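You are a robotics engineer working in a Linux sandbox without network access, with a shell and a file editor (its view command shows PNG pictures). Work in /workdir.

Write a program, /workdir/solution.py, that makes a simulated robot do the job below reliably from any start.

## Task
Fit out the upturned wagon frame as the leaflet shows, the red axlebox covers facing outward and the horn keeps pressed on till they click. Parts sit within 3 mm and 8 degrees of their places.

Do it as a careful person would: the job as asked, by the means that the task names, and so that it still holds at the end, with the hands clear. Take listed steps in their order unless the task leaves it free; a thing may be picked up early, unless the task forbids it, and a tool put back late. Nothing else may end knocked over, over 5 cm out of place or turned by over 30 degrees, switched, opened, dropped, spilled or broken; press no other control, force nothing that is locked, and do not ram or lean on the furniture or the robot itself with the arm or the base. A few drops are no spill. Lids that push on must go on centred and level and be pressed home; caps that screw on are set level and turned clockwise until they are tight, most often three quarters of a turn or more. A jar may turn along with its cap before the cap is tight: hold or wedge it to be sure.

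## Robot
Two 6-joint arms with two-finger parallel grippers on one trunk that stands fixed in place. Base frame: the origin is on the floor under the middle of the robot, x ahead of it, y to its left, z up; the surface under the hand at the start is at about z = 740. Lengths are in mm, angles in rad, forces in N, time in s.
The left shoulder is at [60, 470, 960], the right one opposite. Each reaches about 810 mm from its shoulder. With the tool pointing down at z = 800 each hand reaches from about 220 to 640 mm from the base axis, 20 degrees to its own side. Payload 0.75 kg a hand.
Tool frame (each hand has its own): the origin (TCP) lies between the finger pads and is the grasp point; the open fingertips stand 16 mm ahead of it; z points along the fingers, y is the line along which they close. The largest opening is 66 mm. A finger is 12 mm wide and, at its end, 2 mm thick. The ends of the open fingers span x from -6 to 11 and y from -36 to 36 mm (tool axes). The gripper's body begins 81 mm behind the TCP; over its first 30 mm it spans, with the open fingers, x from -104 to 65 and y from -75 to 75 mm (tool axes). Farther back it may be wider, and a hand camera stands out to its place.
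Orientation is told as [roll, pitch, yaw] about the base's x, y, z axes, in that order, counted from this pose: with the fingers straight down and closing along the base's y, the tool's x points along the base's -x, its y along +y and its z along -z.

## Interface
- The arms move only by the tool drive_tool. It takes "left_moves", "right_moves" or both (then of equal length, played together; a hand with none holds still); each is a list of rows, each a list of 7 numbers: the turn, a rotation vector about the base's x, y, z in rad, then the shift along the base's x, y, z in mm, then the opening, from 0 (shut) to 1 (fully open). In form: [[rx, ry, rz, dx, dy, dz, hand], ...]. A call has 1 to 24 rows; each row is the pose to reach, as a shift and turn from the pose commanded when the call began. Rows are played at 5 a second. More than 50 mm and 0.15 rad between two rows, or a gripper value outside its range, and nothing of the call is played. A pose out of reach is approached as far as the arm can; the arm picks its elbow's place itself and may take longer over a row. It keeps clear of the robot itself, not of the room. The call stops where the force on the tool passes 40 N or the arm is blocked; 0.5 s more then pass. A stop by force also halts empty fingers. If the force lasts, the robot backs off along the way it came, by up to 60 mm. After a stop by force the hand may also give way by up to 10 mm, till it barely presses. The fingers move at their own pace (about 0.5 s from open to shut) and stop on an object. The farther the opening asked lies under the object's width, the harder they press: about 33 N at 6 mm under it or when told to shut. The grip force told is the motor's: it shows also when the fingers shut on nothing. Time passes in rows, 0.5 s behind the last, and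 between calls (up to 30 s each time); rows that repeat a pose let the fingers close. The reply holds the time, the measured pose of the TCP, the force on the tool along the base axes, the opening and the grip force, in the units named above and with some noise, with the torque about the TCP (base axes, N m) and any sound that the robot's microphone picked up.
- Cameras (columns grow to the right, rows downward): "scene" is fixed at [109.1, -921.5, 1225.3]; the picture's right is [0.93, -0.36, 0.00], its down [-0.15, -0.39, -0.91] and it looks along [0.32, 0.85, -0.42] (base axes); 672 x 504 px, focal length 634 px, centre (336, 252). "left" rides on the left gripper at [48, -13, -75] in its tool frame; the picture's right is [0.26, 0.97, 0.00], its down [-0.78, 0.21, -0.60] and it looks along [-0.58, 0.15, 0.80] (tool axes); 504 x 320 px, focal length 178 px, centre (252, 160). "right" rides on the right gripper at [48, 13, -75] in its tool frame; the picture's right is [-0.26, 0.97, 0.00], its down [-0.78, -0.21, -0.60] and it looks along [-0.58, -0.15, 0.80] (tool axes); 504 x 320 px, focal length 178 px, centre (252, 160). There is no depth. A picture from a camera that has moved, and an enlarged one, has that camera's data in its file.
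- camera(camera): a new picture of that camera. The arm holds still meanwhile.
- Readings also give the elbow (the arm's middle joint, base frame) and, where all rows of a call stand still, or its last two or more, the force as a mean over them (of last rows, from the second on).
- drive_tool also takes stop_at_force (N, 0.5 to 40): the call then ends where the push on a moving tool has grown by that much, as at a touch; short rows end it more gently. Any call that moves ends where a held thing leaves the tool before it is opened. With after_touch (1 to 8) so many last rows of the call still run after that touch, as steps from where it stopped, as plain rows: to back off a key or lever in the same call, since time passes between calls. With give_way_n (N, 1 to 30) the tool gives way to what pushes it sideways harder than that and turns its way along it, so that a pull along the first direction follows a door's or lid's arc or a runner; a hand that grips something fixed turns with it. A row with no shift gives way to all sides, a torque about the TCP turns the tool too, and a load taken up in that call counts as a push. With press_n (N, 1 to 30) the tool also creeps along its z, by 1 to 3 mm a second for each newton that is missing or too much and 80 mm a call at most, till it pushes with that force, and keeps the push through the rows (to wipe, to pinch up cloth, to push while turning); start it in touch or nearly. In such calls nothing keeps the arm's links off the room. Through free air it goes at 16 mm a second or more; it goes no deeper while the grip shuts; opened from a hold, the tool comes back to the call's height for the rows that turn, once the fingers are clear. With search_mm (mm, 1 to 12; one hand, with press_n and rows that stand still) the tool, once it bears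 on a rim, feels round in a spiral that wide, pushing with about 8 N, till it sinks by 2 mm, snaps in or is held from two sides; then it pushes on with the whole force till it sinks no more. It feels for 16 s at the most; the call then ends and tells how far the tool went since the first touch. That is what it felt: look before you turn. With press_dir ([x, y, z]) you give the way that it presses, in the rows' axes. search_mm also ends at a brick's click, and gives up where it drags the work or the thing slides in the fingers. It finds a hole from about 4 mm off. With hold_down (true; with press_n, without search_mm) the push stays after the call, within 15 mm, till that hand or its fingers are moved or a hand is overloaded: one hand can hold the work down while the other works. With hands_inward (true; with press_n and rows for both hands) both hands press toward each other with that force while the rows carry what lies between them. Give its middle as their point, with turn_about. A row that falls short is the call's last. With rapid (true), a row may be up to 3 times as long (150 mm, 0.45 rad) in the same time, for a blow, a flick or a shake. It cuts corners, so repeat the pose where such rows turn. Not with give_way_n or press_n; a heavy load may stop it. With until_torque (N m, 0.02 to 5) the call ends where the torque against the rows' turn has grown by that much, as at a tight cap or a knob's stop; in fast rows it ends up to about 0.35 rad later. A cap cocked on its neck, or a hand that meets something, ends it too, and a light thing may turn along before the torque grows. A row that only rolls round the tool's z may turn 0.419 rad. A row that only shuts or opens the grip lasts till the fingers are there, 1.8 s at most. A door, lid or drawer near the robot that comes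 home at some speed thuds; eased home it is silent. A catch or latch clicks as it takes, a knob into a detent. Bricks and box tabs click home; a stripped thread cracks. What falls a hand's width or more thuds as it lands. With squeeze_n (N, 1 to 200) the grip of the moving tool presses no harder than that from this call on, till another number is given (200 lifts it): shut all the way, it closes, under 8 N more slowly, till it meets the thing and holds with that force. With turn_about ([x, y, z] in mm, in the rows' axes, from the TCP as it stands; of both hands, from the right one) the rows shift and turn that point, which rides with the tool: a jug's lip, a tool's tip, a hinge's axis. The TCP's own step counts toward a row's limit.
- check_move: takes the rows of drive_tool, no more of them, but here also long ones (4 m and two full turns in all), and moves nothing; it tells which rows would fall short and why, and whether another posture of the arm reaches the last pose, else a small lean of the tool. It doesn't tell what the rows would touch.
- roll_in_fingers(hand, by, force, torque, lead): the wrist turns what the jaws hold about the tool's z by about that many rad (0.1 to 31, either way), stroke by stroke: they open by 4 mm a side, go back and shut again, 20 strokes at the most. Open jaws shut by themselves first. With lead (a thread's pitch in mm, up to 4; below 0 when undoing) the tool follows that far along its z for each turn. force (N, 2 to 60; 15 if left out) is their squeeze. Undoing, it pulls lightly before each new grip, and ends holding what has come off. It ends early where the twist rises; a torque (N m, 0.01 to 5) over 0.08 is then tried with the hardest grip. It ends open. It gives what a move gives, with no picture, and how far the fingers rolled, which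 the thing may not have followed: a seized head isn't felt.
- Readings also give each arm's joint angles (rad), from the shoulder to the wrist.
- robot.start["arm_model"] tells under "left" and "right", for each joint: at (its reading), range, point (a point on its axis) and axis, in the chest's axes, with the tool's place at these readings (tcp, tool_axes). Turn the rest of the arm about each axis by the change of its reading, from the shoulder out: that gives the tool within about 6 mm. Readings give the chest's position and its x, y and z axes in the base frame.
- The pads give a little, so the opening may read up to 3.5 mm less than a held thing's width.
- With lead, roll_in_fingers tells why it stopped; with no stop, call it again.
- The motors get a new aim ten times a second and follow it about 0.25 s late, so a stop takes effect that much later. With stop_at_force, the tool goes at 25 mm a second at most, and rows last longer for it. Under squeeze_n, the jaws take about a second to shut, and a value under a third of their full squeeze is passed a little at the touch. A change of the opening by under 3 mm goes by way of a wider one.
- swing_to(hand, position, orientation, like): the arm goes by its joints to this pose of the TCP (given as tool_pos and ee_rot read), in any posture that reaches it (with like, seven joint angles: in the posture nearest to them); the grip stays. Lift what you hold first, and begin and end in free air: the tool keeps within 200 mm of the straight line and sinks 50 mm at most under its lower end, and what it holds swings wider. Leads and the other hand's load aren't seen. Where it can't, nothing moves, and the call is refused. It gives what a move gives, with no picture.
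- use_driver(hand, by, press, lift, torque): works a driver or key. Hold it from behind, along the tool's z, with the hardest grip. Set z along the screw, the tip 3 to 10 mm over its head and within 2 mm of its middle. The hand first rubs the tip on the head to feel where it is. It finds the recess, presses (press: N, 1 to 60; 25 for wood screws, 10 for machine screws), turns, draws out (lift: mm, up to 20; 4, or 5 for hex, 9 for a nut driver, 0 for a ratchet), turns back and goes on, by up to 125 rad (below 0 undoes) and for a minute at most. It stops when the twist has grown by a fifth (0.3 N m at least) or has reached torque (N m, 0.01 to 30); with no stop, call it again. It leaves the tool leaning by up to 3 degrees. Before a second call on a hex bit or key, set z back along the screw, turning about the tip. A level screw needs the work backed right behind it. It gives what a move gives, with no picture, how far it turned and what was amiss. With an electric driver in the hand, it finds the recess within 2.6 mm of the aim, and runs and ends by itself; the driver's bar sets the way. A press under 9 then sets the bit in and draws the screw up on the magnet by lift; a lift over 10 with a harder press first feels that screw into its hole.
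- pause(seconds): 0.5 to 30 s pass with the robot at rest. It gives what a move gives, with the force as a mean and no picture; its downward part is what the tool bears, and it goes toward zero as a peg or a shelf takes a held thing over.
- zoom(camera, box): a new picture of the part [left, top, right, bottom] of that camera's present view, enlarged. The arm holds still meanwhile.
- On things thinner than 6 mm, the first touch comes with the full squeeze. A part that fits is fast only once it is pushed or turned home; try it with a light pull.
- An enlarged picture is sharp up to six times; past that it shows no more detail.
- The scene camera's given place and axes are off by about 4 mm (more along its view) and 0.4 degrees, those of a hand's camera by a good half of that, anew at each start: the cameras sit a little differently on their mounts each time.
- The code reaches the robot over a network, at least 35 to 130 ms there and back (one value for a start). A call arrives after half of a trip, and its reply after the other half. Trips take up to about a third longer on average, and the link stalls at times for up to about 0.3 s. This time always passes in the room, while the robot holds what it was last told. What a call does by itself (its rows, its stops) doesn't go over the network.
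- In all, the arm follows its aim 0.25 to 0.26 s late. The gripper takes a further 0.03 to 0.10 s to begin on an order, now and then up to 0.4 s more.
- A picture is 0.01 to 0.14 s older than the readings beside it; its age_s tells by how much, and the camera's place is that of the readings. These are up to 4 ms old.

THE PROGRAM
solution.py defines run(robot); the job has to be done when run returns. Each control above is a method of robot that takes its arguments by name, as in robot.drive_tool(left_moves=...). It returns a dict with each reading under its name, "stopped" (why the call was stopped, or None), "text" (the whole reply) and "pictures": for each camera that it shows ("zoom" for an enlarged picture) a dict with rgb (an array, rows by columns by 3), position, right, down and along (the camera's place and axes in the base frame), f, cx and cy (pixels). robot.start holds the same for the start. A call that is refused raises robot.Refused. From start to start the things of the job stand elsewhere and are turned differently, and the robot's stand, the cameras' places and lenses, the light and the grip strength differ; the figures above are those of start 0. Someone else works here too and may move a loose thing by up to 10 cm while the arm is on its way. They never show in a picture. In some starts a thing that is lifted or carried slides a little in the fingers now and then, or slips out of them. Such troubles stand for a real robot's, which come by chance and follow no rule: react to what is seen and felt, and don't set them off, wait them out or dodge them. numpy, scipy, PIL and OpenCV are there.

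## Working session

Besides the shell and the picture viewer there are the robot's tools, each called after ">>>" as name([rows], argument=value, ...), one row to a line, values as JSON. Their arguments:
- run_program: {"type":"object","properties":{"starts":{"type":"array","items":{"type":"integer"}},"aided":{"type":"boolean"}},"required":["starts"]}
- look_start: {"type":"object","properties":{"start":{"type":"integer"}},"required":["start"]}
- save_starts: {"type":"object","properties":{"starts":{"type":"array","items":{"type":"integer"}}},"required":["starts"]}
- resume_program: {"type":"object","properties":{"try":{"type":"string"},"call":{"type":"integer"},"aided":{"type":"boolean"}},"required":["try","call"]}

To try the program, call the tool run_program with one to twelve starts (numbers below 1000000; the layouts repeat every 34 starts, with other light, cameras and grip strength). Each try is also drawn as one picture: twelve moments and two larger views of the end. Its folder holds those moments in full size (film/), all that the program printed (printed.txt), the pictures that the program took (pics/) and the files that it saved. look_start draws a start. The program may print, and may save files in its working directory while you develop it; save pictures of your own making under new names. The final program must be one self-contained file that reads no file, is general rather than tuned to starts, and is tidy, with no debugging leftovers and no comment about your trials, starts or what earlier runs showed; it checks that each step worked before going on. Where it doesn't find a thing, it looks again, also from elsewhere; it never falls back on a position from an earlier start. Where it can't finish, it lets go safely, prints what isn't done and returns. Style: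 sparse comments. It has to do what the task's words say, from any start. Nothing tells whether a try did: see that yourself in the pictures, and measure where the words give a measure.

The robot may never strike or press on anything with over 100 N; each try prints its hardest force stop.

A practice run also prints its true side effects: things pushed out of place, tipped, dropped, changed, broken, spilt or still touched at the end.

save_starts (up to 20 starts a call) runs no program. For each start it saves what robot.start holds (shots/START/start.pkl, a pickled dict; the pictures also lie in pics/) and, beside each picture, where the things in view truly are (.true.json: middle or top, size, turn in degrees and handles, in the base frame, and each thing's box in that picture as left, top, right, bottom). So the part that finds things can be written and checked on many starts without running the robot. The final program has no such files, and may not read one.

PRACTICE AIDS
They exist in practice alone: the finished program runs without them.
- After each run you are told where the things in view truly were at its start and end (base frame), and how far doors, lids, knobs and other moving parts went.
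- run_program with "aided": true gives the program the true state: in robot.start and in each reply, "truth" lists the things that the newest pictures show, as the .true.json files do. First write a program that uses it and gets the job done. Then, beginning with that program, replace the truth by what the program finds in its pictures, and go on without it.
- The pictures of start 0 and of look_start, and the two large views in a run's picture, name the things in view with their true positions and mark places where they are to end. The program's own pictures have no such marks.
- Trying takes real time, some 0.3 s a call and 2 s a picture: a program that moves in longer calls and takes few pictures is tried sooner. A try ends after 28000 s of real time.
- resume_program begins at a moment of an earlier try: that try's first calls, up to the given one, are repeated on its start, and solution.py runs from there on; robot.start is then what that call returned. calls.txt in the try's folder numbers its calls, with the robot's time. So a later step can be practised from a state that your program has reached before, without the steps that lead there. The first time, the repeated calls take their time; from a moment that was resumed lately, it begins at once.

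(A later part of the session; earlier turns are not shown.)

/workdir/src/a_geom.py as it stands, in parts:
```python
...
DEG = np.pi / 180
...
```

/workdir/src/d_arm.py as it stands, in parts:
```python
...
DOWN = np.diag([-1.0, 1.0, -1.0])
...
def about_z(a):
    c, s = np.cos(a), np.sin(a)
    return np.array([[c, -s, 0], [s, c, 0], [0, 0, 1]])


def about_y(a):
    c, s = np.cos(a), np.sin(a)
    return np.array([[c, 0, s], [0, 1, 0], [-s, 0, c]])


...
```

```bash
cd /workdir && ls && wc -l src/*.py exp/*.py tools/*.py
```

```text
build.py
exp
pics
runs
shots
solution.py
src
start0
tmp
tools
  206 src/a_geom.py
   95 src/b_parts.py
  113 src/c_vision.py
  182 src/d_arm.py
   41 exp/base.py
   16 exp/e1.py
   30 exp/e2.py
   39 exp/e3.py
   30 exp/e4.py
   16 exp/e5.py
    6 exp/e6.py
   13 exp/e7.py
   17 exp/e8.py
   18 exp/e9.py
   19 exp/log.py
   33 tools/cal1.py
   25 tools/cal2.py
   11 tools/cmds.py
   68 tools/dev.py
   24 tools/kin.py
   20 tools/layouts.py
   40 tools/m2.py
   24 tools/m3.py
   45 tools/m4.py
   26 tools/m_fing.py
   36 tools/m_frame.py
   50 tools/m_parts.py
   13 tools/mont.py
   20 tools/plot.py
 1276 total
```

```bash
cd /workdir && cat src/a_geom.py src/b_parts.py
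```

```text
import itertools

import cv2
import numpy as np
from scipy import ndimage
from scipy.optimize import least_squares
from scipy.spatial import ConvexHull
from scipy.spatial.transform import Rotation

# ---------------------------------------------------------------- poses

X, Y, Z = np.eye(3)
DEG = np.pi / 180
norm = np.linalg.norm


def unit(v):
    return v / np.maximum(norm(v, axis=-1, keepdims=True), 1e-12)


def rot(vector):
    return cv2.Rodrigues(np.asarray(vector, float))[0]


def rotvec(R):
    return Rotation.from_matrix(R).as_rotvec()


def pose(p=(0, 0, 0), R=np.eye(3)):
    T = np.eye(4)
    T[:3, :3], T[:3, 3] = R, p
    return T


def inv(T):
    return pose(-T[:3, :3].T @ T[:3, 3], T[:3, :3].T)


def at(T, points):
    return np.asarray(points, float) @ T[:3, :3].T + T[:3, 3]


def shifted(T, by):
    return pose(T[:3, 3] + by, T[:3, :3])


def moved(T, step):
    """T shifted by step[:3] and turned about its own origin by step[3:]."""
    return pose(T[:3, 3] + step[:3], rot(step[3:]) @ T[:3, :3])


def step_to(A, B):
    return np.r_[B[:3, 3] - A[:3, 3], rotvec(B[:3, :3] @ A[:3, :3].T)]


def wrap(a):
    return (a + np.pi) % (2 * np.pi) - np.pi


def heading(v):
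    return np.arctan2(v[1], v[0])


def angle(a, b):
    return np.arccos(np.clip(unit(a) @ unit(b), -1, 1))


# ---------------------------------------------------------------- shapes

def box(x, y, z):
    return np.array(list(itertools.product(x, y, z)), float)


def circle(r, z, n=32):
    a = np.arange(n) * 2 * np.pi / n
    return np.c_[r * np.cos(a), r * np.sin(a), np.full(n, z)]


def lathe(*profile, n=32):
    return np.vstack([circle(r, z, n) for r, z in profile])


class Solid:
    """The convex hull of some points."""

    def __init__(self, points, paint):
        hull = ConvexHull(points)
        self.paint = paint
        self.corners = points[hull.vertices]
        self.low, self.high = points.min(0), points.max(0)
        self.planes = hull.equations[np.unique(np.round(hull.equations, 4) + 0.0, axis=0, return_index=True)[1]]
        self.edges = []
        for i, (corners, neighbours) in enumerate(zip(hull.simplices, hull.neighbors)):
            for k, j in enumerate(neighbours):
                n1, n2 = hull.equations[[i, j], :3]
                if i < j and n1 @ n2 < 0.99999:
                    self.edges.append((*points[np.delete(corners, k)], n1, n2))

    def distance(self, points):
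        return (points @ self.planes[:, :3].T + self.planes[:, 3]).max(1)

    def entry(self, eye, rays, grow=0.0):
        """Where along each ray the solid begins, in ray lengths; inf for a miss."""
        out = np.full(len(rays), np.inf)
        safe = np.where(np.abs(rays) < 1e-9, 1e-9, rays)
        a, b = (self.low - grow - eye) / safe, (self.high + grow - eye) / safe
        near = np.flatnonzero(np.minimum(a, b).max(1) <= np.maximum(a, b).min(1))
        if len(near):
            speed = rays[near] @ self.planes[:, :3].T
            speed[np.abs(speed) < 1e-9] = 1e-9
            t = (grow - self.planes[:, 3] - self.planes[:, :3] @ eye) / speed
            first = np.where(speed < 0, t, -np.inf).max(1)
            last = np.where(speed > 0, t, np.inf).min(1)
            out[near] = np.where((first < last) & (last > 0), first, np.inf)
        return out


class Shape:
    """Convex solids, with points along all edges that a camera may see."""

    def __init__(self, solids, loops=(), spacing=0.5):
        self.solids = [Solid(np.asarray(points, float), paint) for points, paint in solids]
        self.corners = np.vstack([s.corners for s in self.solids])
        self.hull = self.corners[ConvexHull(self.corners).vertices]
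        edges = [(*e, k) for k, s in enumerate(self.solids) for e in s.edges]
        edges += [(a, b, n, n, -1) for loop, n in loops for a, b in zip(loop, np.roll(loop, 1, 0))]
        a, b, n1, n2, owner = (np.array(column) for column in zip(*edges))
        count = np.ceil(norm(b - a, axis=1) / spacing).astype(int)
        e = np.repeat(np.arange(len(a)), count)
        part = np.concatenate([(np.arange(n) + 0.5) / n for n in count])
        P, along = a[e] + (b - a)[e] * part[:, None], unit(b - a)[e]
        keep = (owner[e] < 0) | ~self._seams(P, along, n1[e], n2[e], owner[e])
        e = e[keep]
        self.P, self.along, self.n1, self.n2, self.owner = P[keep], along[keep], n1[e], n2[e], owner[e]
        self.length = (norm(b - a, axis=1) / count)[e]
        self.round = ((self.n1 * self.n2).sum(1) > 0.94) & (self.owner >= 0)
        self.rank = np.arange(len(e)) * 0.618034 % 1

    def _seams(self, P, along, n1, n2, owner):
        """Edge points that are buried, or where a face runs on flush in the same paint."""
        seam = np.zeros(len(P), bool)
        paints = np.array([s.paint for s in self.solids])[owner]
        for k, solid in enumerate(self.solids):
            near = np.flatnonzero((owner != k) & ((P > solid.low - 0.1) & (P < solid.high + 0.1)).all(1))
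            seam[near] |= solid.distance(P[near] + 0.02 * unit(n1[near] + n2[near])) < 0
            for n, other in ((n1[near], n2[near]), (n2[near], n1[near])):
                on = np.cross(n, along[near])
                beyond = P[near] + 0.05 * on * np.sign((on * other).sum(1))[:, None]
                flush = (solid.distance(beyond - 0.01 * n) < 0) & (solid.distance(beyond + 0.01 * n) > 0)
                seam[near] |= flush & (paints[near] == solid.paint)
        return seam

    def outline(self, eye):
        """Edge points turned toward the eye: indices and places."""
        to_eye = eye - self.P
        f1, f2 = (to_eye * self.n1).sum(1) > 0, (to_eye * self.n2).sum(1) > 0
        i = np.flatnonzero(np.where(self.round, f1 != f2, f1 | f2))
        return i, self.P[i]

    def hides(self, eye, points, grow=-0.03):
        rays = points - eye
        limit = 1 - 0.1 / norm(rays, axis=1)
        hidden = np.zeros(len(points), bool)
        for solid in self.solids:
            hidden |= solid.entry(eye, rays, grow) < limit
        return hidden

    hides_own = hides

    def distance(self, points, reach=30.0):
        out = np.full(len(points), reach)
        for solid in self.solids:
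            gap = norm(np.maximum(0, np.maximum(solid.low - points, points - solid.high)), axis=1)
            near = np.flatnonzero(gap < np.maximum(out, 1e-6))
            if len(near):
                d = solid.distance(points[near])
                out[near] = np.minimum(out[near], np.where(gap[near] > 0, np.maximum(d, gap[near]), d))
        return out


class Coil(Shape):
    """A wire wound round z. To other things it is a plain cylinder."""

    def __init__(self, radius, wire, turns, heights):
        self.wire = wire
        ends = (heights[0] - wire, heights[-1] + wire)
        self.solids = [Solid(lathe((radius, ends[0]), (radius + wire, ends[0] + 2 * wire),
                                   (radius + wire, ends[1] - 2 * wire), (radius, ends[1]), n=16), "blue")]
        self.corners = self.hull = self.solids[0].corners
        t = np.linspace(turns[0], turns[-1], 400)
        self.line = np.c_[radius * np.cos(2 * np.pi * t), radius * np.sin(2 * np.pi * t), np.interp(t, turns, heights)]
        step = np.tile(np.gradient(self.line, axis=0), (2, 1))
        self.along, self.length = unit(step), norm(step, axis=1)
        self.rank = np.arange(len(step)) * 0.618034 % 1

    def outline(self, eye):
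        side = self.wire * unit(np.cross(self.along[:len(self.line)], self.line - eye))
        return np.arange(len(self.along)), np.vstack([self.line + side, self.line - side])

    def hides_own(self, eye, points):
        wire = self.line - eye
        t = unit(points - eye) @ wire.T
        within = (wire ** 2).sum(1) - t ** 2 < self.wire ** 2
        return (within & (t < norm(points - eye, axis=1)[:, None] - self.wire)).any(1)


# ---------------------------------------------------------------- the kit and the gripper, in mm

SIGNS = list(itertools.product((1, -1), repeat=2))
AXLE, SIDE, END = 65.0, 66.0, 125.0


def frame_shape():
    solids = [(box((-END, END), (-78, 78), (0, 6)), "wood"), (lathe((20.4, 6), (20.4, 15)), "grey")]
    loops = [(circle(16.4, 15.01), Z)]
    for s in (1, -1):
        solids += [(box((s * 113, s * END), (-78, 78), (6, 34)), "red"),
                   (box((-113, 113), (s * 59, s * 73), (6, 22)), "grey"),
                   (box((s * 24, s * 30), (-59, 59), (6, 15)), "grey"),
                   (box((s * END, s * 142), (-2, 2), (8, 22)), "black")]
    for s, t in SIGNS:
        seat = np.array([s * AXLE, t * SIDE, 0])
        solids.append((lathe((3.7, 22), (3.7, 28.8), (2.5, 30), n=20) + seat, "steel"))
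        loops += [(circle(r, 0)[:, [2, 0, 1]] + [s * (END + 0.05), t * 44, 20], s * X) for r in (5.7, 9.2)]
        for k in (1, -1):
            horn = [box((k * 10.4, k * 18), (-2, 2), (22, 65.5)), box((k * 11.6, k * 16.8), (-0.8, 0.8), (68,))]
            stay = [box((k * 18, k * 36.1), (-1.55, 1.55), (22,)), box((k * 18,), (-1.55, 1.55), (52,))]
            solids += [(np.vstack(horn) + seat, "grey"), (np.vstack(stay) + seat, "grey")]
    return Shape(solids, loops, spacing=1.0)


def axlebox_shape():
    solids = [(box((-3.35, 3.35), (-8, 8), (-10, -1.2)), "bronze"),
              (box((-5.55, 5.55), (6.2, 8), (-1.2, 10)), "bronze"),
              (lathe((6.4, 8), (6.4, 9.6), (5.7, 10.6))[:, [0, 2, 1]] + Z, "red")]
    for s in (1, -1):
        cheek = [box((s * 3.35, s * 10), (-8, 8), (-10, 6.4)), box((s * 5.55, s * 10), (-8, 8), (10,))]
        solids.append((np.vstack(cheek), "bronze"))
    for s, t in SIGNS:
        lip = [box((s * 10, s * 13.5), (t * 2.45, t * 8), (-7.5, 10)), box((s * 10, s * 13.5), (t * 3.9, t * 8), (-10,))]
        solids.append((np.vstack(lip), "bronze"))
    return Shape(solids)


def wheelset_shape():
    solids, loops = [(lathe((6, -41.7), (6, 41.7)), "steel")], []
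    for s in (1, -1):
        solids += [(lathe((31.3, s * 41.7), (31.3, s * 43.2), n=64), "steel"),
                   (lathe((29.2, s * 43.2), (28.4, s * 50.4), n=64), "wheel"),
                   (lathe((6, s * 50.4), (6, s * 56.4)), "steel"),
                   (lathe((2.9, s * 56.4), (2.9, s * 70.8), n=20), "steel")]
        loops += [(circle(24.8, s * 41.69, 64), -s * Z), (circle(24.8, s * 50.41, 64), s * Z)]
    return Shape(solids, loops, spacing=1.0)


def finger_shape(side):
    def section(x, y, z):
        return box(x, np.array(y) * side, (z,))

    tip, neck = section((-2.77, 7.29), (0, 1.46), 16), section((-22.42, 17.65), (5.5, 26.1), -38)
    bulge = [section((-25, 25.5), (6, 28), -43), section((-30, 29), (7, 29), -52), section((-26, 24), (8, 29), -63)]
    return Shape([(np.vstack([tip, neck]), "black"), (np.vstack([neck, *bulge]), "black"),
                  (box((-22, 22), (8 * side, 29 * side), (-80, -63)), "black")], spacing=0.7)


FRAME = frame_shape()
SHAPES = {
    "buffer": Shape([(lathe((2.7, -27.5), (4, -26.2), (4, -12)), "steel"), (lathe((12, -12), (12, -10)), "black"),
                     (lathe((8.25, -10), (7.6, 10)), "black"), (lathe((5, 10), (5, 17.4)), "steel"),
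                     (lathe((12, 17.4), (12, 19.5)), "steel")]),
    "cylinder": Shape([(lathe((14.5, -16), (16, -14.5), (16, 9), n=48), "black"),
                       (lathe((17.4, 9), (17.4, 11), n=48), "black"),
                       (lathe((15, 11), (15, 15), (2.5, 18)), "black"), (lathe((2.5, 18), (2.5, 26), n=20), "steel")]),
    "spring": Coil(5.14, 0.77, (0, 1, 5, 6), (-8.2, -7.4, 7.4, 8.2)),
    "axlebox": axlebox_shape(),
    "wheelset": wheelset_shape(),
    "keep": Shape([(box((-22, 22), (-6, 6), (-6, 6)), "black")]
                  + [(lathe((3.1, 6), (3.1, 7.2), (2.4, 8.1), n=6) + s * 14.4 * X, "steel") for s in (1, -1)]),
}
FINGERS = {side: finger_shape(side) for side in (1, -1)}
PALM = Shape([(box((-33, 33), (-76, 76), (-110, -79)), "black"), (box((-40, 26), (-28, 28), (-215, -110)), "black"),
              (box((33, 66), (-27, 27), (-98, -72)), "black"), (box((-114, -40), (-23, 23), (-150, -100)), "black")],
             spacing=4.0)


def places(kind):
    """Where the parts of a kind end, in the frame's axes."""
    if kind == "buffer":
        return [pose((s * (END + 12), t * 44, 20), rot(s * 90 * DEG * Y)) for s, t in SIGNS]
    if kind == "cylinder":
        return [pose((0, 0, 22))]
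    if kind == "wheelset":
        return [pose((s * AXLE, 0, 51.7), rot(90 * DEG * X)) for s in (1, -1)]
    height = {"spring": 31, "axlebox": 50, "keep": 67}[kind]
    return [pose((s * AXLE, t * SIDE, height), rot((t < 0) * np.pi * Z)) for s, t in SIGNS]


def fingers_at(T, width):
    return [(shape, T @ pose(side * width / 2 * Y)) for side, shape in FINGERS.items()]
```

```bash
cd /workdir && cat src/c_vision.py src/d_arm.py
```

```text
# ---------------------------------------------------------------- fitting shapes to pictures

class View:
    def __init__(self, picture, T=None, fingers=()):
        self.rgb = np.asarray(picture["rgb"], np.float32)
        self.f = picture["f"]
        self.centre = np.array([picture["cx"], picture["cy"]]) - 0.5
        self.size = np.array(self.rgb.shape[1::-1])
        self.T = camera_pose(picture) if T is None else T
        self.fingers = fingers
        self.smooth = cv2.GaussianBlur(self.rgb, (0, 0), 0.7)

    @property
    def eye(self):
        return self.T[:3, 3]

    def project(self, points):
        c = (points - self.eye) @ self.T[:3, :3]
        return self.centre + self.f * c[..., :2] / np.maximum(c[..., 2:], 1e-3)

    def rays(self, pixels):
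        xy = (np.asarray(pixels, float) - self.centre) / self.f
        return xy @ self.T[:3, :2].T + self.T[:3, 2]

    def on_level(self, pixels, z):
        rays = self.rays(pixels)
        return self.eye + rays * ((z - self.eye[2]) / np.minimum(rays[..., 2:], -1e-3))

    def shows(self, pixels, margin=0):
        return ((pixels >= margin) & (pixels <= self.size - 1 - margin)).all(-1)


def camera_pose(picture):
    u, _, vt = np.linalg.svd(np.array([picture[k] for k in ("right", "down", "along")]).T)
    return pose(picture["position"], u @ vt)


def sample(image, pixels):
    pixels = np.asarray(pixels, np.float32)
    return cv2.remap(image, pixels[..., 0], pixels[..., 1], cv2.INTER_LINEAR, borderMode=cv2.BORDER_REPLICATE)


def visible_edges(shape, T, view, blockers=(), gap=3.0):
    """Edge points (in the shape's axes) that the view shows, and their normals in the picture."""
    eye = at(inv(T), view.eye)
    i, P = shape.outline(eye)
    u = view.project(at(T, P))
    run = view.project(at(T, P + shape.along[i] * shape.length[i, None])) - u
    keep = np.flatnonzero(view.shows(u, 3) & (shape.rank[i] * gap < norm(run, axis=1)))
    for other, place, grow in blockers:
        back = inv(place)
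        keep = keep[~other.hides(at(back, view.eye), at(back @ T, P[keep]), grow)]
    keep = keep[~shape.hides_own(eye, P[keep])]
    return P[keep], unit(run[keep]) @ [[0, 1], [-1, 0]]


def find_edges(view, u, normal, reach):
    """The strongest steps of colour across each point: offsets in pixels and weights."""
    s = np.arange(-np.ceil(reach) - 2, np.ceil(reach) + 2.1, 0.5 if reach < 6 else 1.0)
    line = u[:, None] + normal[:, None] * s[:, None]
    side = (normal @ [[0, 1], [-1, 0]])[:, None] * 1.3
    profile = (sample(view.smooth, line - side) + sample(view.smooth, line) + sample(view.smooth, line + side)) / 3
    ds = s[1] - s[0]
    g = norm(profile[:, 2:] - profile[:, :-2], axis=2) / (2 * ds)
    a, b, c = g[:, :-2], g[:, 1:-1], g[:, 2:]
    offset = s[2:-2] + ds * np.clip((a - c) / np.minimum(2 * (a - 2 * b + c), -1e-6), -0.5, 0.5)
    level = 2.0 + 0.04 * profile[:, 2:-2].mean(2)
    weight = np.where((b > a) & (b >= c), b ** 2 / (b ** 2 + (2 * level) ** 2) * (b > 0.6 * level), 0)
    best = np.argsort(-weight, axis=1)[:, :4]
    return np.take_along_axis(offset, best, 1), np.take_along_axis(weight, best, 1)


def belief(mm, degrees, axes=np.eye(3)):
    """Information matrix of a pose that is known this well along the given axes."""
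    A = np.kron(np.eye(2), axes)
    return A @ np.diag(np.r_[np.ones(3) * mm, np.ones(3) * degrees * DEG] ** -2.0) @ A.T


class Fit:
    def __init__(self, T, score=0.0, count=0, info=np.zeros((6, 6))):
        self.T, self.score, self.count, self.info = T, score, count, info


def fit(shape, T, views, blockers=(), prior=belief(30, 20), reaches=(8, 4, 2), anchor=None, gap=3.0):
    """Moves the shape till its edges lie on those of the pictures. The score is the share that does."""
    anchor = T if anchor is None else anchor
    for reach in reaches:
        found = []
        for view in views:
            P, normal = visible_edges(shape, T, view, blockers, gap)
            if len(P) > 3:
                u = view.project(at(T, P))
                found.append((view, P, normal, u, *find_edges(view, u, normal, reach)))
        if not found:
            return Fit(T)
        for sigma in np.geomspace(0.6 * reach, max(0.25 * reach, 0.6), 5):
            info, pull, matched = np.zeros((6, 6)), np.zeros(6), []
            for view, P, normal, u, offset, weight in found:
                W = at(T, P)
                c = (W - view.eye) @ view.T[:3, :3]
                miss = offset - ((view.project(W) - u) * normal).sum(1)[:, None]
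                w = weight * np.exp(-0.5 * (miss / sigma) ** 2)
                matched.append((np.minimum(3 * weight, 1) * np.exp(-0.5 * miss ** 2)).max(1))
                w /= w.sum(1, keepdims=True) + 0.15
                d = np.c_[normal, -(normal * c[:, :2]).sum(1) / c[:, 2]] * (view.f / c[:, 2:]) @ view.T[:3, :3].T
                J = np.c_[d, np.cross(W - T[:3, 3], d)]
                info += J.T * w.sum(1) @ J / (2 * sigma) ** 2
                pull += J.T @ (w * miss).sum(1) / (2 * sigma) ** 2
            T = moved(T, np.linalg.solve(info + prior, pull + prior @ step_to(T, anchor)))
    matched = np.concatenate(matched)
    return Fit(T, matched.mean(), len(matched), info)


# ---------------------------------------------------------------- arms

DOWN = np.diag([-1.0, 1.0, -1.0])
OPEN = 66.0


class Trouble(Exception):
    """A step did not work out; the scene has to be looked at anew."""


def about_z(a):
    c, s = np.cos(a), np.sin(a)
    return np.array([[c, -s, 0], [s, c, 0], [0, 0, 1]])


def about_y(a):
    c, s = np.cos(a), np.sin(a)
    return np.array([[c, 0, s], [0, 1, 0], [-s, 0, c]])


class Arm:
    """One arm. Poses are true ones: the readings corrected by the joints' offsets."""

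    LOW = np.array([-2.9, -1.7, 0.0, -2.9, 0.3, -2.9])
    HIGH = np.array([2.9, 1.17, 3.0, 2.9, 2.1, 2.9])

    def __init__(self, robot, name):
        self.robot, self.name = robot, name
        self.side = 1 if name == "left" else -1
        model = robot.start["arm_model"][name]
        joints = np.array([model["point"][i] for i in (1, 3, 5)] + [model["tcp"]])
        self.shoulder = joints[0] + np.round(robot.start["chest position"])
        self.upper, self.fore, self.hand = norm(np.diff(joints, axis=0), axis=1)
        self.crank = model["at"][3] - angle(joints[1] - joints[0], joints[2] - joints[1])
        self.offsets = np.zeros(6)
        self.opening = OPEN
        self.note(robot.start)
        self.aim = self.q.copy()
        self.synced = False
        self.lens = robot.start["pictures"][name]
        self.mount = self.told_mount = inv(self.T) @ camera_pose(self.lens)

    def forward(self, q):
        R = about_z(q[0])
        p = self.shoulder + R @ about_y(q[1] + self.crank)[:, 2] * self.upper
        R = R @ about_y(q[1] + q[2])
        p = p + R[:, 2] * self.fore
        R = R @ about_z(q[3]) @ about_y(q[4]) @ about_z(q[5])
        return pose(p + R[:, 2] * self.hand, R)

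    def wrist(self, T):
        return T[:3, 3] - T[:3, 2] * self.hand - self.shoulder

    def joints(self, T):
        w = self.wrist(T)
        bend = np.arccos(np.clip((w @ w - self.upper ** 2 - self.fore ** 2) / (2 * self.upper * self.fore), -1, 1))
        lift = (np.arctan2(norm(w[:2]), w[2])
                - np.arctan2(self.fore * np.sin(bend), self.upper + self.fore * np.cos(bend)))
        M = (about_z(heading(w)) @ about_y(lift + bend)).T @ T[:3, :3]
        return np.array([heading(w), lift - self.crank, bend + self.crank,
                         heading(M[:, 2]), np.arccos(np.clip(M[2, 2], -1, 1)), np.arctan2(M[2, 1], -M[2, 0])])

    def reaches(self, T, spare=0.0):
        if norm(self.wrist(T)) > self.upper + self.fore - 10 - spare:
            return False
        q = self.joints(T) - self.offsets
        margin = spare * np.array([0, 0.003, 0, 0.01, 0.005, 0.01])
        return bool(((q > self.LOW + margin) & (q < self.HIGH - margin)).all())

    @property
    def T(self):
        return self.forward(self.q + self.offsets)

    def note(self, reply):
        R = Rotation.from_euler("xyz", reply[self.name + "_ee_rot"]).as_matrix() @ DOWN
        self.q = self.joints(pose(reply[self.name + "_tool_pos"], R))
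        self.width = reply[self.name + "_gripper_width"]
        self.force = np.array(reply[self.name + "_ft_force"])
        self.reply = reply

    def lead(self, q, way):
        """What to add to the joints' aims for the arm's weight and for friction along the way they turn."""
        elbow = self.upper * np.sin(q[1] + self.crank)
        wrist = self.fore * np.sin(q[1] + q[2])
        tool = self.hand * (about_y(q[1] + q[2]) @ about_z(q[3]) @ about_y(q[4]))[0, 2]
        sag = 1e-5 * np.array([0, 4.3 * elbow + 3.9 * wrist + 1.3 * tool, 2.6 * wrist + tool, 0, 0, 0])
        friction = 0.53 * np.abs(sag) + [0.002, 0.005, 0.005, 0.003, 0.003, 0.002]
        return way * friction - sag

    def play(self, aims, **options):
        """Sends the joints through these aims."""
        if not self.synced:
            self.sync()
        queue = []
        for p, q in zip([self.aim] + aims, aims):
            step = step_to(self.forward(p), self.forward(q))
            queue += list(np.linspace(p, q, 2 + int(max(norm(step[:3]) / 42, norm(step[3:]) / 0.13)))[1:])
        while queue:
            batch, queue = queue[:24], queue[24:]
            steps = [step_to(self.forward(self.aim), self.forward(q)) for q in batch]
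            rows = [[*s[3:].tolist(), *s[:3].tolist(), float(self.opening / OPEN)] for s in steps]
            self.note(self.robot.drive_tool(**{self.name + "_moves": rows}, **options))
            self.aim = batch[-1]
            if self.reply["stopped"]:
                self.synced = False
                raise Trouble(f"{self.name} arm {self.reply['stopped']}")

    def sync(self):
        """Makes the commanded pose a known one, as it is not after a stop."""
        self.aim = self.q + self.lead(self.q, 0)
        T = self.forward(self.aim)
        turn = Rotation.from_matrix(T[:3, :3] @ DOWN).as_euler("xyz")
        self.note(self.robot.swing_to(hand=self.name, position=T[:3, 3].tolist(), orientation=turn.tolist()))
        self.synced = True

    def path(self, start, goal, mm=20.0, degrees=5.0):
        """Joint angles along a straight line; the last joint turns the way its limits allow."""
        first, last = self.joints(start)[5], self.joints(goal)[5]
        a, b = start[:3, 2], goal[:3, 2]
        step = np.r_[goal[:3, 3] - start[:3, 3], unit(np.cross(a, b)) * angle(a, b)]
        roll = last - first - wrap(heading(self.wrist(goal)) - heading(self.wrist(start)))
        n = int(max(norm(step[:3]) / mm, np.hypot(angle(a, b), roll) / (degrees * DEG))) + 1
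        return [np.r_[self.joints(moved(start, step * t))[:5], first + (last - first) * t] - self.offsets
                for t in np.arange(1, n + 1) / n]

    def follow(self, path, **options):
        self.play([q + self.lead(q, np.clip((q - p) / 0.001, -1, 1)) for p, q in zip([self.q] + path, path)], **options)

    def line(self, goal, mm=20.0, degrees=5.0, **options):
        self.follow(self.path(self.T, goal, mm, degrees), **options)

    def nudge(self, shift, mm=4.0):
        """Shifts the commanded pose. Any turn of it would scatter the tool by a millimetre."""
        start, n = self.forward(self.aim), int(norm(shift) / mm) + 1
        self.play([self.joints(shifted(start, shift * (i + 1) / n)) for i in range(n)])

    def come_down(self, goal, height=14.0):
        """Descends on the goal from one side, so that no joint turns back against its friction."""
        wrist = self.wrist(goal)
        axes, side = about_z(heading(wrist))[:, :2], np.array([np.sign(wrist[2] + 15), 1])
        gate = self.joints(shifted(goal, axes @ (side * [2.6, 1.6]) + height * Z))
        run_up = gate + np.array([0.008, -0.016, -0.016 * side[0], 0, 0.016 + 0.012 * side[0], 0])
        self.follow(self.path(self.T, self.forward(run_up)) + list(np.linspace(run_up, gate, 5)[1:] - self.offsets))
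        steps = int(height / 4) + 1
        for left in range(steps, 0, -1):
            miss = (goal - self.T)[:3, 3]
            across = side * np.clip(0.6 * side * (miss @ axes) + 0.25, -1.2, 0)
            self.nudge(axes @ across + min(miss[2] / left, 0) * Z)
        return norm((goal - self.T)[:2, 3])

    def jaws(self, opening, rows=2, **options):
        self.opening = min(opening, OPEN)
        if not self.synced:
            self.sync()
        self.play([self.aim] * rows, **options)

    def camera(self, T=None):
        """The hand camera's geometry with the tool at T."""
        return View(self.lens, (self.T if T is None else T) @ self.mount)

    def look(self, pixel=None, zoom=1.0):
        """A picture, enlarged about the pixel if one is given."""
        if pixel is None:
            picture = self.robot.camera(camera=self.name)["pictures"][self.name]
        else:
            size = np.array(self.lens["rgb"].shape[1::-1])
            half = size / zoom / 2
            middle = np.clip(pixel, half, size - half)
            corners = np.round(np.r_[middle - half, middle + half]).astype(int)
            picture = self.robot.zoom(camera=self.name, box=corners.tolist())["pictures"]["zoom"]
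        self.q = self.joints(camera_pose(picture) @ inv(self.told_mount))
        return View(picture, self.T @ self.mount, fingers_at(self.T, self.width))

    def facing(self, target, distance, turn=0.0, lean=0.0):
        """A pose from which the camera sees the target beside the fingertips."""
        bearing = about_z(heading(target - self.shoulder))
        for tilt in np.arange(lean, 65, 4) * DEG:
            R = bearing @ about_y(-tilt) @ about_z(turn * DEG) @ DOWN
            T = pose(target - R @ (self.mount[:3, 3] + distance * unit(np.array([-0.25, 0.06 * self.side, 1]))), R)
            if self.reaches(T, 15):
                return T
        return None
```

```bash
cd /workdir && cat exp/e9.py exp/log.py tools/dev.py build.py
```

```text
def main(r):
    AA=[Arm(r,'left'),Arm(r,'right')]; D=[]
    tr=r.truth['things'] if isinstance(r.truth,dict) else r.truth
    c=np.array([t for t in tr if t['name']=='wagon frame'][0]['centre'])
    def shot(A,tag,*a):
        A.look(*a); D.append(dict(arm=A.name,tag=tag,q=A.q.copy(),width=A.width,n=r.n))
    park=lambda A:A.line(pose((290,540*A.side,1000),DOWN),40,7)
    park(AA[1])
    for A in AA:
        A.line(A.facing(np.array([490,0,750]),400,40*A.side,20),40,7); shot(A,'first')
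        for d,turn,lean in ((300,0,0),(230,75,0),(300,130,0),(230,-70,0),(260,0,35)):
            A.line(A.facing(c,d,turn*A.side,lean),40,7); shot(A,'cal')
            if turn in(0,75): shot(A,'fing',(252,150),2.5)
        for x,y in {'left':[(560,300),(380,330),(330,60)],'right':[(330,-60),(490,-200),(660,-230),(660,-440),(490,-450),(330,-380)]}[A.name]:
            p=np.array([x,y,745.]); A.line(A.facing(p,350,-heading(p-A.shoulder)/DEG,(x-330)/14),40,7)
            shot(A,'wide');shot(A,'half',(0,0),2);shot(A,'half',(504,0),2)
        park(A)
    pickle.dump(D,open('S.pkl','wb'))
import pickle, time, traceback
np.set_printoptions(precision=2,suppress=True,linewidth=170)
LOG=[]
class Logged:
    def __init__(s,robot):
        s.r=robot; s.start=robot.start; s.Refused=robot.Refused; s.n=0; s.last=dict(robot.start); s.truth=robot.start.get('truth')
        LOG.append(dict(n=0,name='start',args={},rep={k:v for k,v in robot.start.items() if k!='pictures'}))
    def __getattr__(s,name):
        def call(**a):
            t=time.time(); s.n+=1
            r=getattr(s.r,name)(**a)
            if 'left_tool_pos' in r or 'right_tool_pos' in r: s.last={**s.last,**r}
            if r.get('truth'): s.truth=r['truth']
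            LOG.append(dict(n=s.n,name=name,args=a,dt=time.time()-t,rep={k:v for k,v in r.items() if k!='pictures'},last={k:v for k,v in s.last.items() if k not in('pictures','arm_model','truth','text')},pics={c:{k:v for k,v in p.items() if k!='rgb'} for c,p in r.get('pictures',{}).items()}))
            return r
        return call
def run(robot):
    try: main(Logged(robot))
    finally: pickle.dump(LOG,open('log.pkl','wb'))
import sys,glob,json,pickle,os,time
import numpy as np,cv2
np.set_printoptions(precision=2,suppress=True,linewidth=170)
sys.path.insert(0,'/workdir/tools')
for _f in sorted(glob.glob('/workdir/src/*.py')): exec(compile(open(_f).read(),_f,'exec'))
def loadpic(fn):
    d=json.load(open(fn[:-4]+'.json')); d['rgb']=cv2.imread(fn)[:,:,::-1].copy(); return d
def draw(view,items,blockers=(),sc=2,txt='',gain=1.0):
    im=cv2.resize(np.clip(255*(view.rgb/255)**(1/gain),0,255).astype(np.uint8)[:,:,::-1],None,fx=sc,fy=sc,interpolation=cv2.INTER_CUBIC)
    for k,(shape,T) in enumerate(items):
        P,n=visible_edges(shape,T,view,blockers,4/sc)
        for u in view.project(at(T,P)):
            x,y=np.round((u+.5)*sc-.5).astype(int); im[y,x]=[(0,255,255),(255,255,0),(255,0,255)][k%3]
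    cv2.putText(im,txt,(4,14),0,.5,(255,255,255),1,cv2.LINE_AA)
    return im
def grid(fn,ims,n=2):
    ims=list(ims);h=max(i.shape[0] for i in ims);w=max(i.shape[1] for i in ims)
    M=np.zeros((h*((len(ims)+n-1)//n),w*n,3),np.uint8)
    for k,i in enumerate(ims): M[k//n*h:k//n*h+i.shape[0],k%n*w:k%n*w+i.shape[1]]=i if i.ndim==3 else i[...,None]
    cv2.imwrite(fn if '/' in fn else '/workdir/tmp/'+fn,M)
def runpics(run):
    """log entries that took a picture, with the picture"""
    L=pickle.load(open(f'/workdir/runs/{run}/log.pkl','rb'))
    E=[l for l in L if l['name'] in('camera','zoom')]
    F=[f for f in sorted(glob.glob(f'/workdir/runs/{run}/pics/*.png'),key=lambda f:int(os.path.basename(f).split('_')[0])) if not os.path.basename(f).startswith('000_')]
    assert len(E)==len(F),(len(E),len(F))
    for l,f in zip(E,F):
        l['file']=f; p=list(l['pics'].values())[0]; p['rgb']=cv2.imread(f)[:,:,::-1].copy(); l['pic']=p
    return L,E
def bundle(make,par,free,obs,iters=4,reach=3,verbose=True):
    """make(par)->(solids,loops); obs: dicts views,T,blockers,prior. Fits shape parameters and poses."""
    par=dict(par)
    for it in range(iters):
        sol,loops=make(par); sh=Shape(sol,loops,par.get('_sp',.5))
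        V=np.vstack([np.asarray(s[0],float) for s in sol]+[l[0] for l in loops])
        own=np.concatenate([np.full(len(s[0]),k) for k,s in enumerate(sol)]+[np.full(len(l[0]),-1) for l in loops])
        D=[]
        for k in free:
            s2,l2=make({**par,k:par[k]+1e-3}); D.append((np.vstack([np.asarray(s[0],float) for s in s2]+[l[0] for l in l2])-V)/1e-3)
        D=np.array(D)
        dP=np.zeros((len(sh.P),len(free),3))
        for o in np.unique(sh.owner):
            I=np.flatnonzero(sh.owner==o);K=np.flatnonzero(own==o)
            d=V[K][None]-sh.P[I][:,None]; t=(d*sh.along[I][:,None]).sum(2); on=norm(d-t[...,None]*sh.along[I][:,None],axis=2)<1e-5
            a=np.where(on&(t<0),t,-1e9).argmax(1);b=np.where(on&(t>0),t,1e9).argmin(1);r=np.arange(len(I))
            w=(t[r,b]/(t[r,b]-t[r,a]))[:,None,None]
            dP[I]=w*D[:,K[a]].transpose(1,0,2)+(1-w)*D[:,K[b]].transpose(1,0,2)
        from scipy.spatial import cKDTree
        tree=cKDTree(sh.P)
        H=np.eye(len(free))*.5;g=np.zeros(len(free));sc=[]
        for o in obs:
            o.setdefault('anchor',o['T']); pr=o.get('prior',belief(30,20))
            F=fit(sh,o['T'],o['views'],o.get('blockers',()),pr,(reach,2),anchor=o['anchor']);T=o['T']=F.T;sc.append(F.score);o['score']=F.score
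            A=np.zeros((6+len(free),)*2);B=np.zeros(6+len(free));A[:6,:6]=pr;B[:6]=pr@step_to(T,o['anchor'])
            for v in o['views']:
                P,n=visible_edges(sh,T,v,o.get('blockers',()),2)
                if len(P)<4: continue
                W=at(T,P);u=v.project(W);off,wt=find_edges(v,u,n,reach)
                w=wt*np.exp(-.5*(off/(reach/2.5))**2);w/=w.sum(1,keepdims=True)+.15
                c=(W-v.eye)@v.T[:3,:3];d=np.c_[n,-(n*c[:,:2]).sum(1)/c[:,2]]*(v.f/c[:,2:])@v.T[:3,:3].T
                J=np.c_[d,np.cross(W-T[:3,3],d),np.einsum('nk,nfk->nf',d@T[:3,:3],dP[tree.query(P)[1]])]
                A+=J.T*w.sum(1)@J;B+=J.T@(w*off).sum(1)
            S=np.linalg.solve(A[:6,:6],np.c_[A[:6,6:],B[:6]])
            H+=A[6:,6:]-A[6:,:6]@S[:,:-1];g+=B[6:]-A[6:,:6]@S[:,-1]
        d=np.linalg.solve(H,g)
        for k,x in zip(free,d): par[k]+=x
    if verbose: print('score %.3f'%np.mean(sc),' '.join('%s=%.2f'%(k,par[k]) for k in free))
    return par,Shape(*make(par),par.get('_sp',.5))
import sys,glob
src=[open(f).read().rstrip()+'\n' for f in sorted(glob.glob('/workdir/src/*.py'))]
src+=[open(f).read() for f in sys.argv[1:]]
open('/workdir/solution.py','w').write('\n\n'.join(src))
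```

View /workdir/start0/pics/000_scene.png

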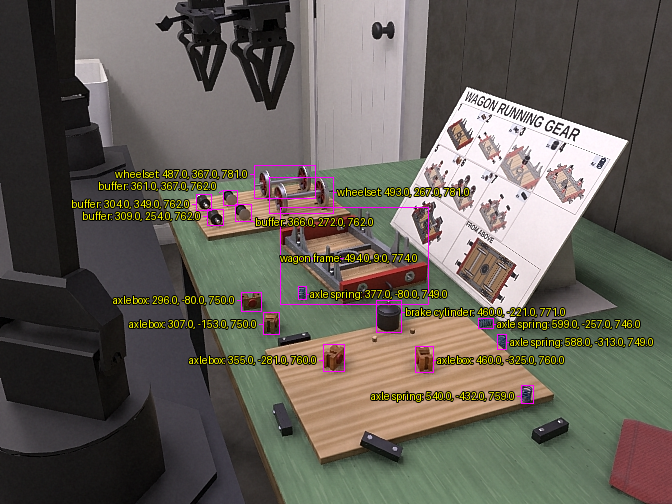

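```bash
cd /workdir && ls tmp | head -80; cat tools/layouts.py; ls runs; ls shots/3 shots/3/pics; python -c "
import json;d=json.load(open('shots/3/pics/000_scene.true.json'));print(json.dumps(d)[:2500])"
```

```text
a.png
b.png
c.png
cal1.pkl
frame_par.pkl
lay.png
m.png
p.png
t1.py
t2.py
t3.py
t4.py
exec(open('/workdir/tools/dev.py').read())
ims=[]
for n in map(int,sys.argv[1:]):
    st=pickle.load(open(f'shots/{n}/start.pkl','rb'))
    v=View(st['pictures']['scene'])
    s=2.6
    xs=np.arange(850,200,-s);ys=np.arange(620,-620,-s)
    G=np.stack([*np.meshgrid(xs,ys,indexing='ij'),np.full((len(xs),len(ys)),745.)],-1)
    u=v.project(G); im=sample(v.rgb,u)*v.shows(u)[...,None]; im=np.ascontiguousarray(im[:,:,::-1].astype(np.uint8))
    px=lambda p:(int((620-p[1])/s),int((850-p[0])/s))
    for y in(470,-470): cv2.circle(im,px((60,y)),int(590/s),(255,255,255),1)
    seen=set()
    for c in('scene','left','right'):
        for t in json.load(open(f'shots/{n}/pics/000_{c}.true.json'))['things']:
            col={'wagon frame':(0,0,255),'axle spring':(255,150,0),'axlebox':(0,165,255),'buffer':(255,0,255),'wheelset':(255,255,0)}.get(t['name'],(0,255,255))
            if t['name']=='wagon frame':
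                T=pose(t['centre'],rot(t['yaw']*DEG*Z));cv2.polylines(im,[np.array([px(p) for p in at(T,[(125,78,0),(125,-78,0),(-125,-78,0),(-125,78,0)])])],True,col)
            else: cv2.circle(im,px(t['centre']),4,col,1)
    cv2.putText(im,str(n),(4,16),0,.6,(255,255,255),2); ims.append(im)
grid('lay.png',ims,4)
002_start0
003_start0
004_start2
004_start5
004_start8
005_start13
005_start8
006_start1
006_start6
007_start10
007_start13
008_start5
009_start6
010_start6
011_start6
012_start5
013_start5
014_start6
015_start10
016_start10
shots/3:
pics
start.pkl

shots/3/pics:
000_left.json
000_left.png
000_left.true.json
000_right.json
000_right.png
000_right.true.json
000_scene.json
000_scene.png
000_scene.true.json
{"time_s": 0.0, "things": [{"name": "wagon frame", "centre": [525.0, 7.0, 774.0], "size": [285.0, 156.0, 68.0], "yaw": -99.0, "tilt": 0, "foot_top_z": [740.0, 808.0], "box": [269, 159, 397, 251]}, {"name": "axle spring", "centre": [289.0, -28.0, 749.0], "size": [12.0, 11.0, 18.0], "yaw": 119.0, "tilt": 0, "foot_top_z": [740.0, 758.0]}, {"name": "axlebox", "centre": [397.0, -65.0, 750.0], "size": [27.0, 19.0, 20.0], "yaw": 104.0, "tilt": 0, "foot_top_z": [740.0, 760.0], "box": [356, 260, 363, 271]}, {"name": "buffer", "centre": [344.0, 390.0, 762.0], "size": [24.0, 24.0, 48.0], "yaw": 6.0, "tilt": 90, "foot_top_z": [749.0, 775.0], "box": [133, 270, 151, 283]}, {"name": "axle spring", "centre": [676.0, -250.0, 749.0], "size": [12.0, 11.0, 18.0], "yaw": 12.0, "tilt": 0, "foot_top_z": [740.0, 758.0], "box": [447, 146, 454, 154]}, {"name": "axlebox", "centre": [532.0, -472.0, 750.0], "size": [27.0, 19.0, 20.0], "yaw": 161.0, "tilt": 0, "foot_top_z": [740.0, 760.0], "box": [547, 207, 560, 223]}, {"name": "buffer", "centre": [353.0, 296.0, 762.0], "size": [24.0, 24.0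, 48.0], "yaw": 6.0, "tilt": 90, "foot_top_z": [749.0, 775.0]}, {"name": "axle spring", "centre": [389.0, 34.0, 749.0], "size": [12.0, 11.0, 18.0], "yaw": -26.0, "tilt": 0, "foot_top_z": [740.0, 758.0]}, {"name": "axlebox", "centre": [313.0, -278.0, 750.0], "size": [27.0, 19.0, 20.0], "yaw": -102.0, "tilt": 0, "foot_top_z": [740.0, 760.0]}, {"name": "buffer", "centre": [400.0, 410.0, 762.0], "size": [24.0, 24.0, 48.0], "yaw": -174.0, "tilt": 90, "foot_top_z": [749.0, 775.0], "box": [128, 244, 152, 256]}, {"name": "axle spring", "centre": [637.0, -376.0, 749.0], "size": [12.0, 11.0, 18.0], "yaw": -39.0, "tilt": 0, "foot_top_z": [740.0, 758.0], "box": [504, 165, 511, 172]}, {"name": "axlebox", "centre": [314.0, -413.0, 754.0], "size": [27.0, 19.0, 20.0], "yaw": 6.0, "tilt": 23, "foot_top_z": [740.0, 769.0]}, {"name": "buffer", "centre": [410.0, 316.0, 762.0], "size": [24.0, 24.0, 48.0], "yaw": -174.0, "tilt": 90, "foot_top_z": [749.0, 775.0], "box": [173, 242, 196, 254]}, {"name": "wheelset", "centre": [526.0, 417.0, 781.0], "size": [63.0, 63.0, 142.0], "yaw": -84.0, "tilt": 90, "foot_top_z": [749.0, 814.0], "box": [126, 161, 158, 223]}, {"name": "wheelset", "centre": [537.0, 317.0, 781.0], "size": [63.0, 63.0, 142.0], "yaw": -84.0, "tilt": 90, "foot_top_z": [749.0, 814.0], "box": [173, 159, 204, 221]}, {"name": "brake cylinder", "centre": [594.0, -224.0, 771.0], "size": [35.0, 35.0, 42.0], "yaw": -69.0
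```

```bash
cd /workdir && python - <<'E'
import re
s=open('src/d_arm.py').read()
s=s.replace("for tilt in np.arange(lean, 65, 4) * DEG:\n            R = bearing @ about_y(-tilt) @ about_z(turn * DEG) @ DOWN",
"for tilt in sorted(range(-20, 65, 3), key=lambda tilt: abs(tilt - lean)):\n            R = bearing @ about_y(-tilt * DEG) @ about_z(turn * DEG) @ DOWN")
open('src/d_arm.py','w').write(s)
E
python tools/layouts.py 0 1 2 3 4 5 6 7 8 9 10 11 12 13 14 15; python build.py exp/log.py exp/e9.py
```

```text
(no output)
```

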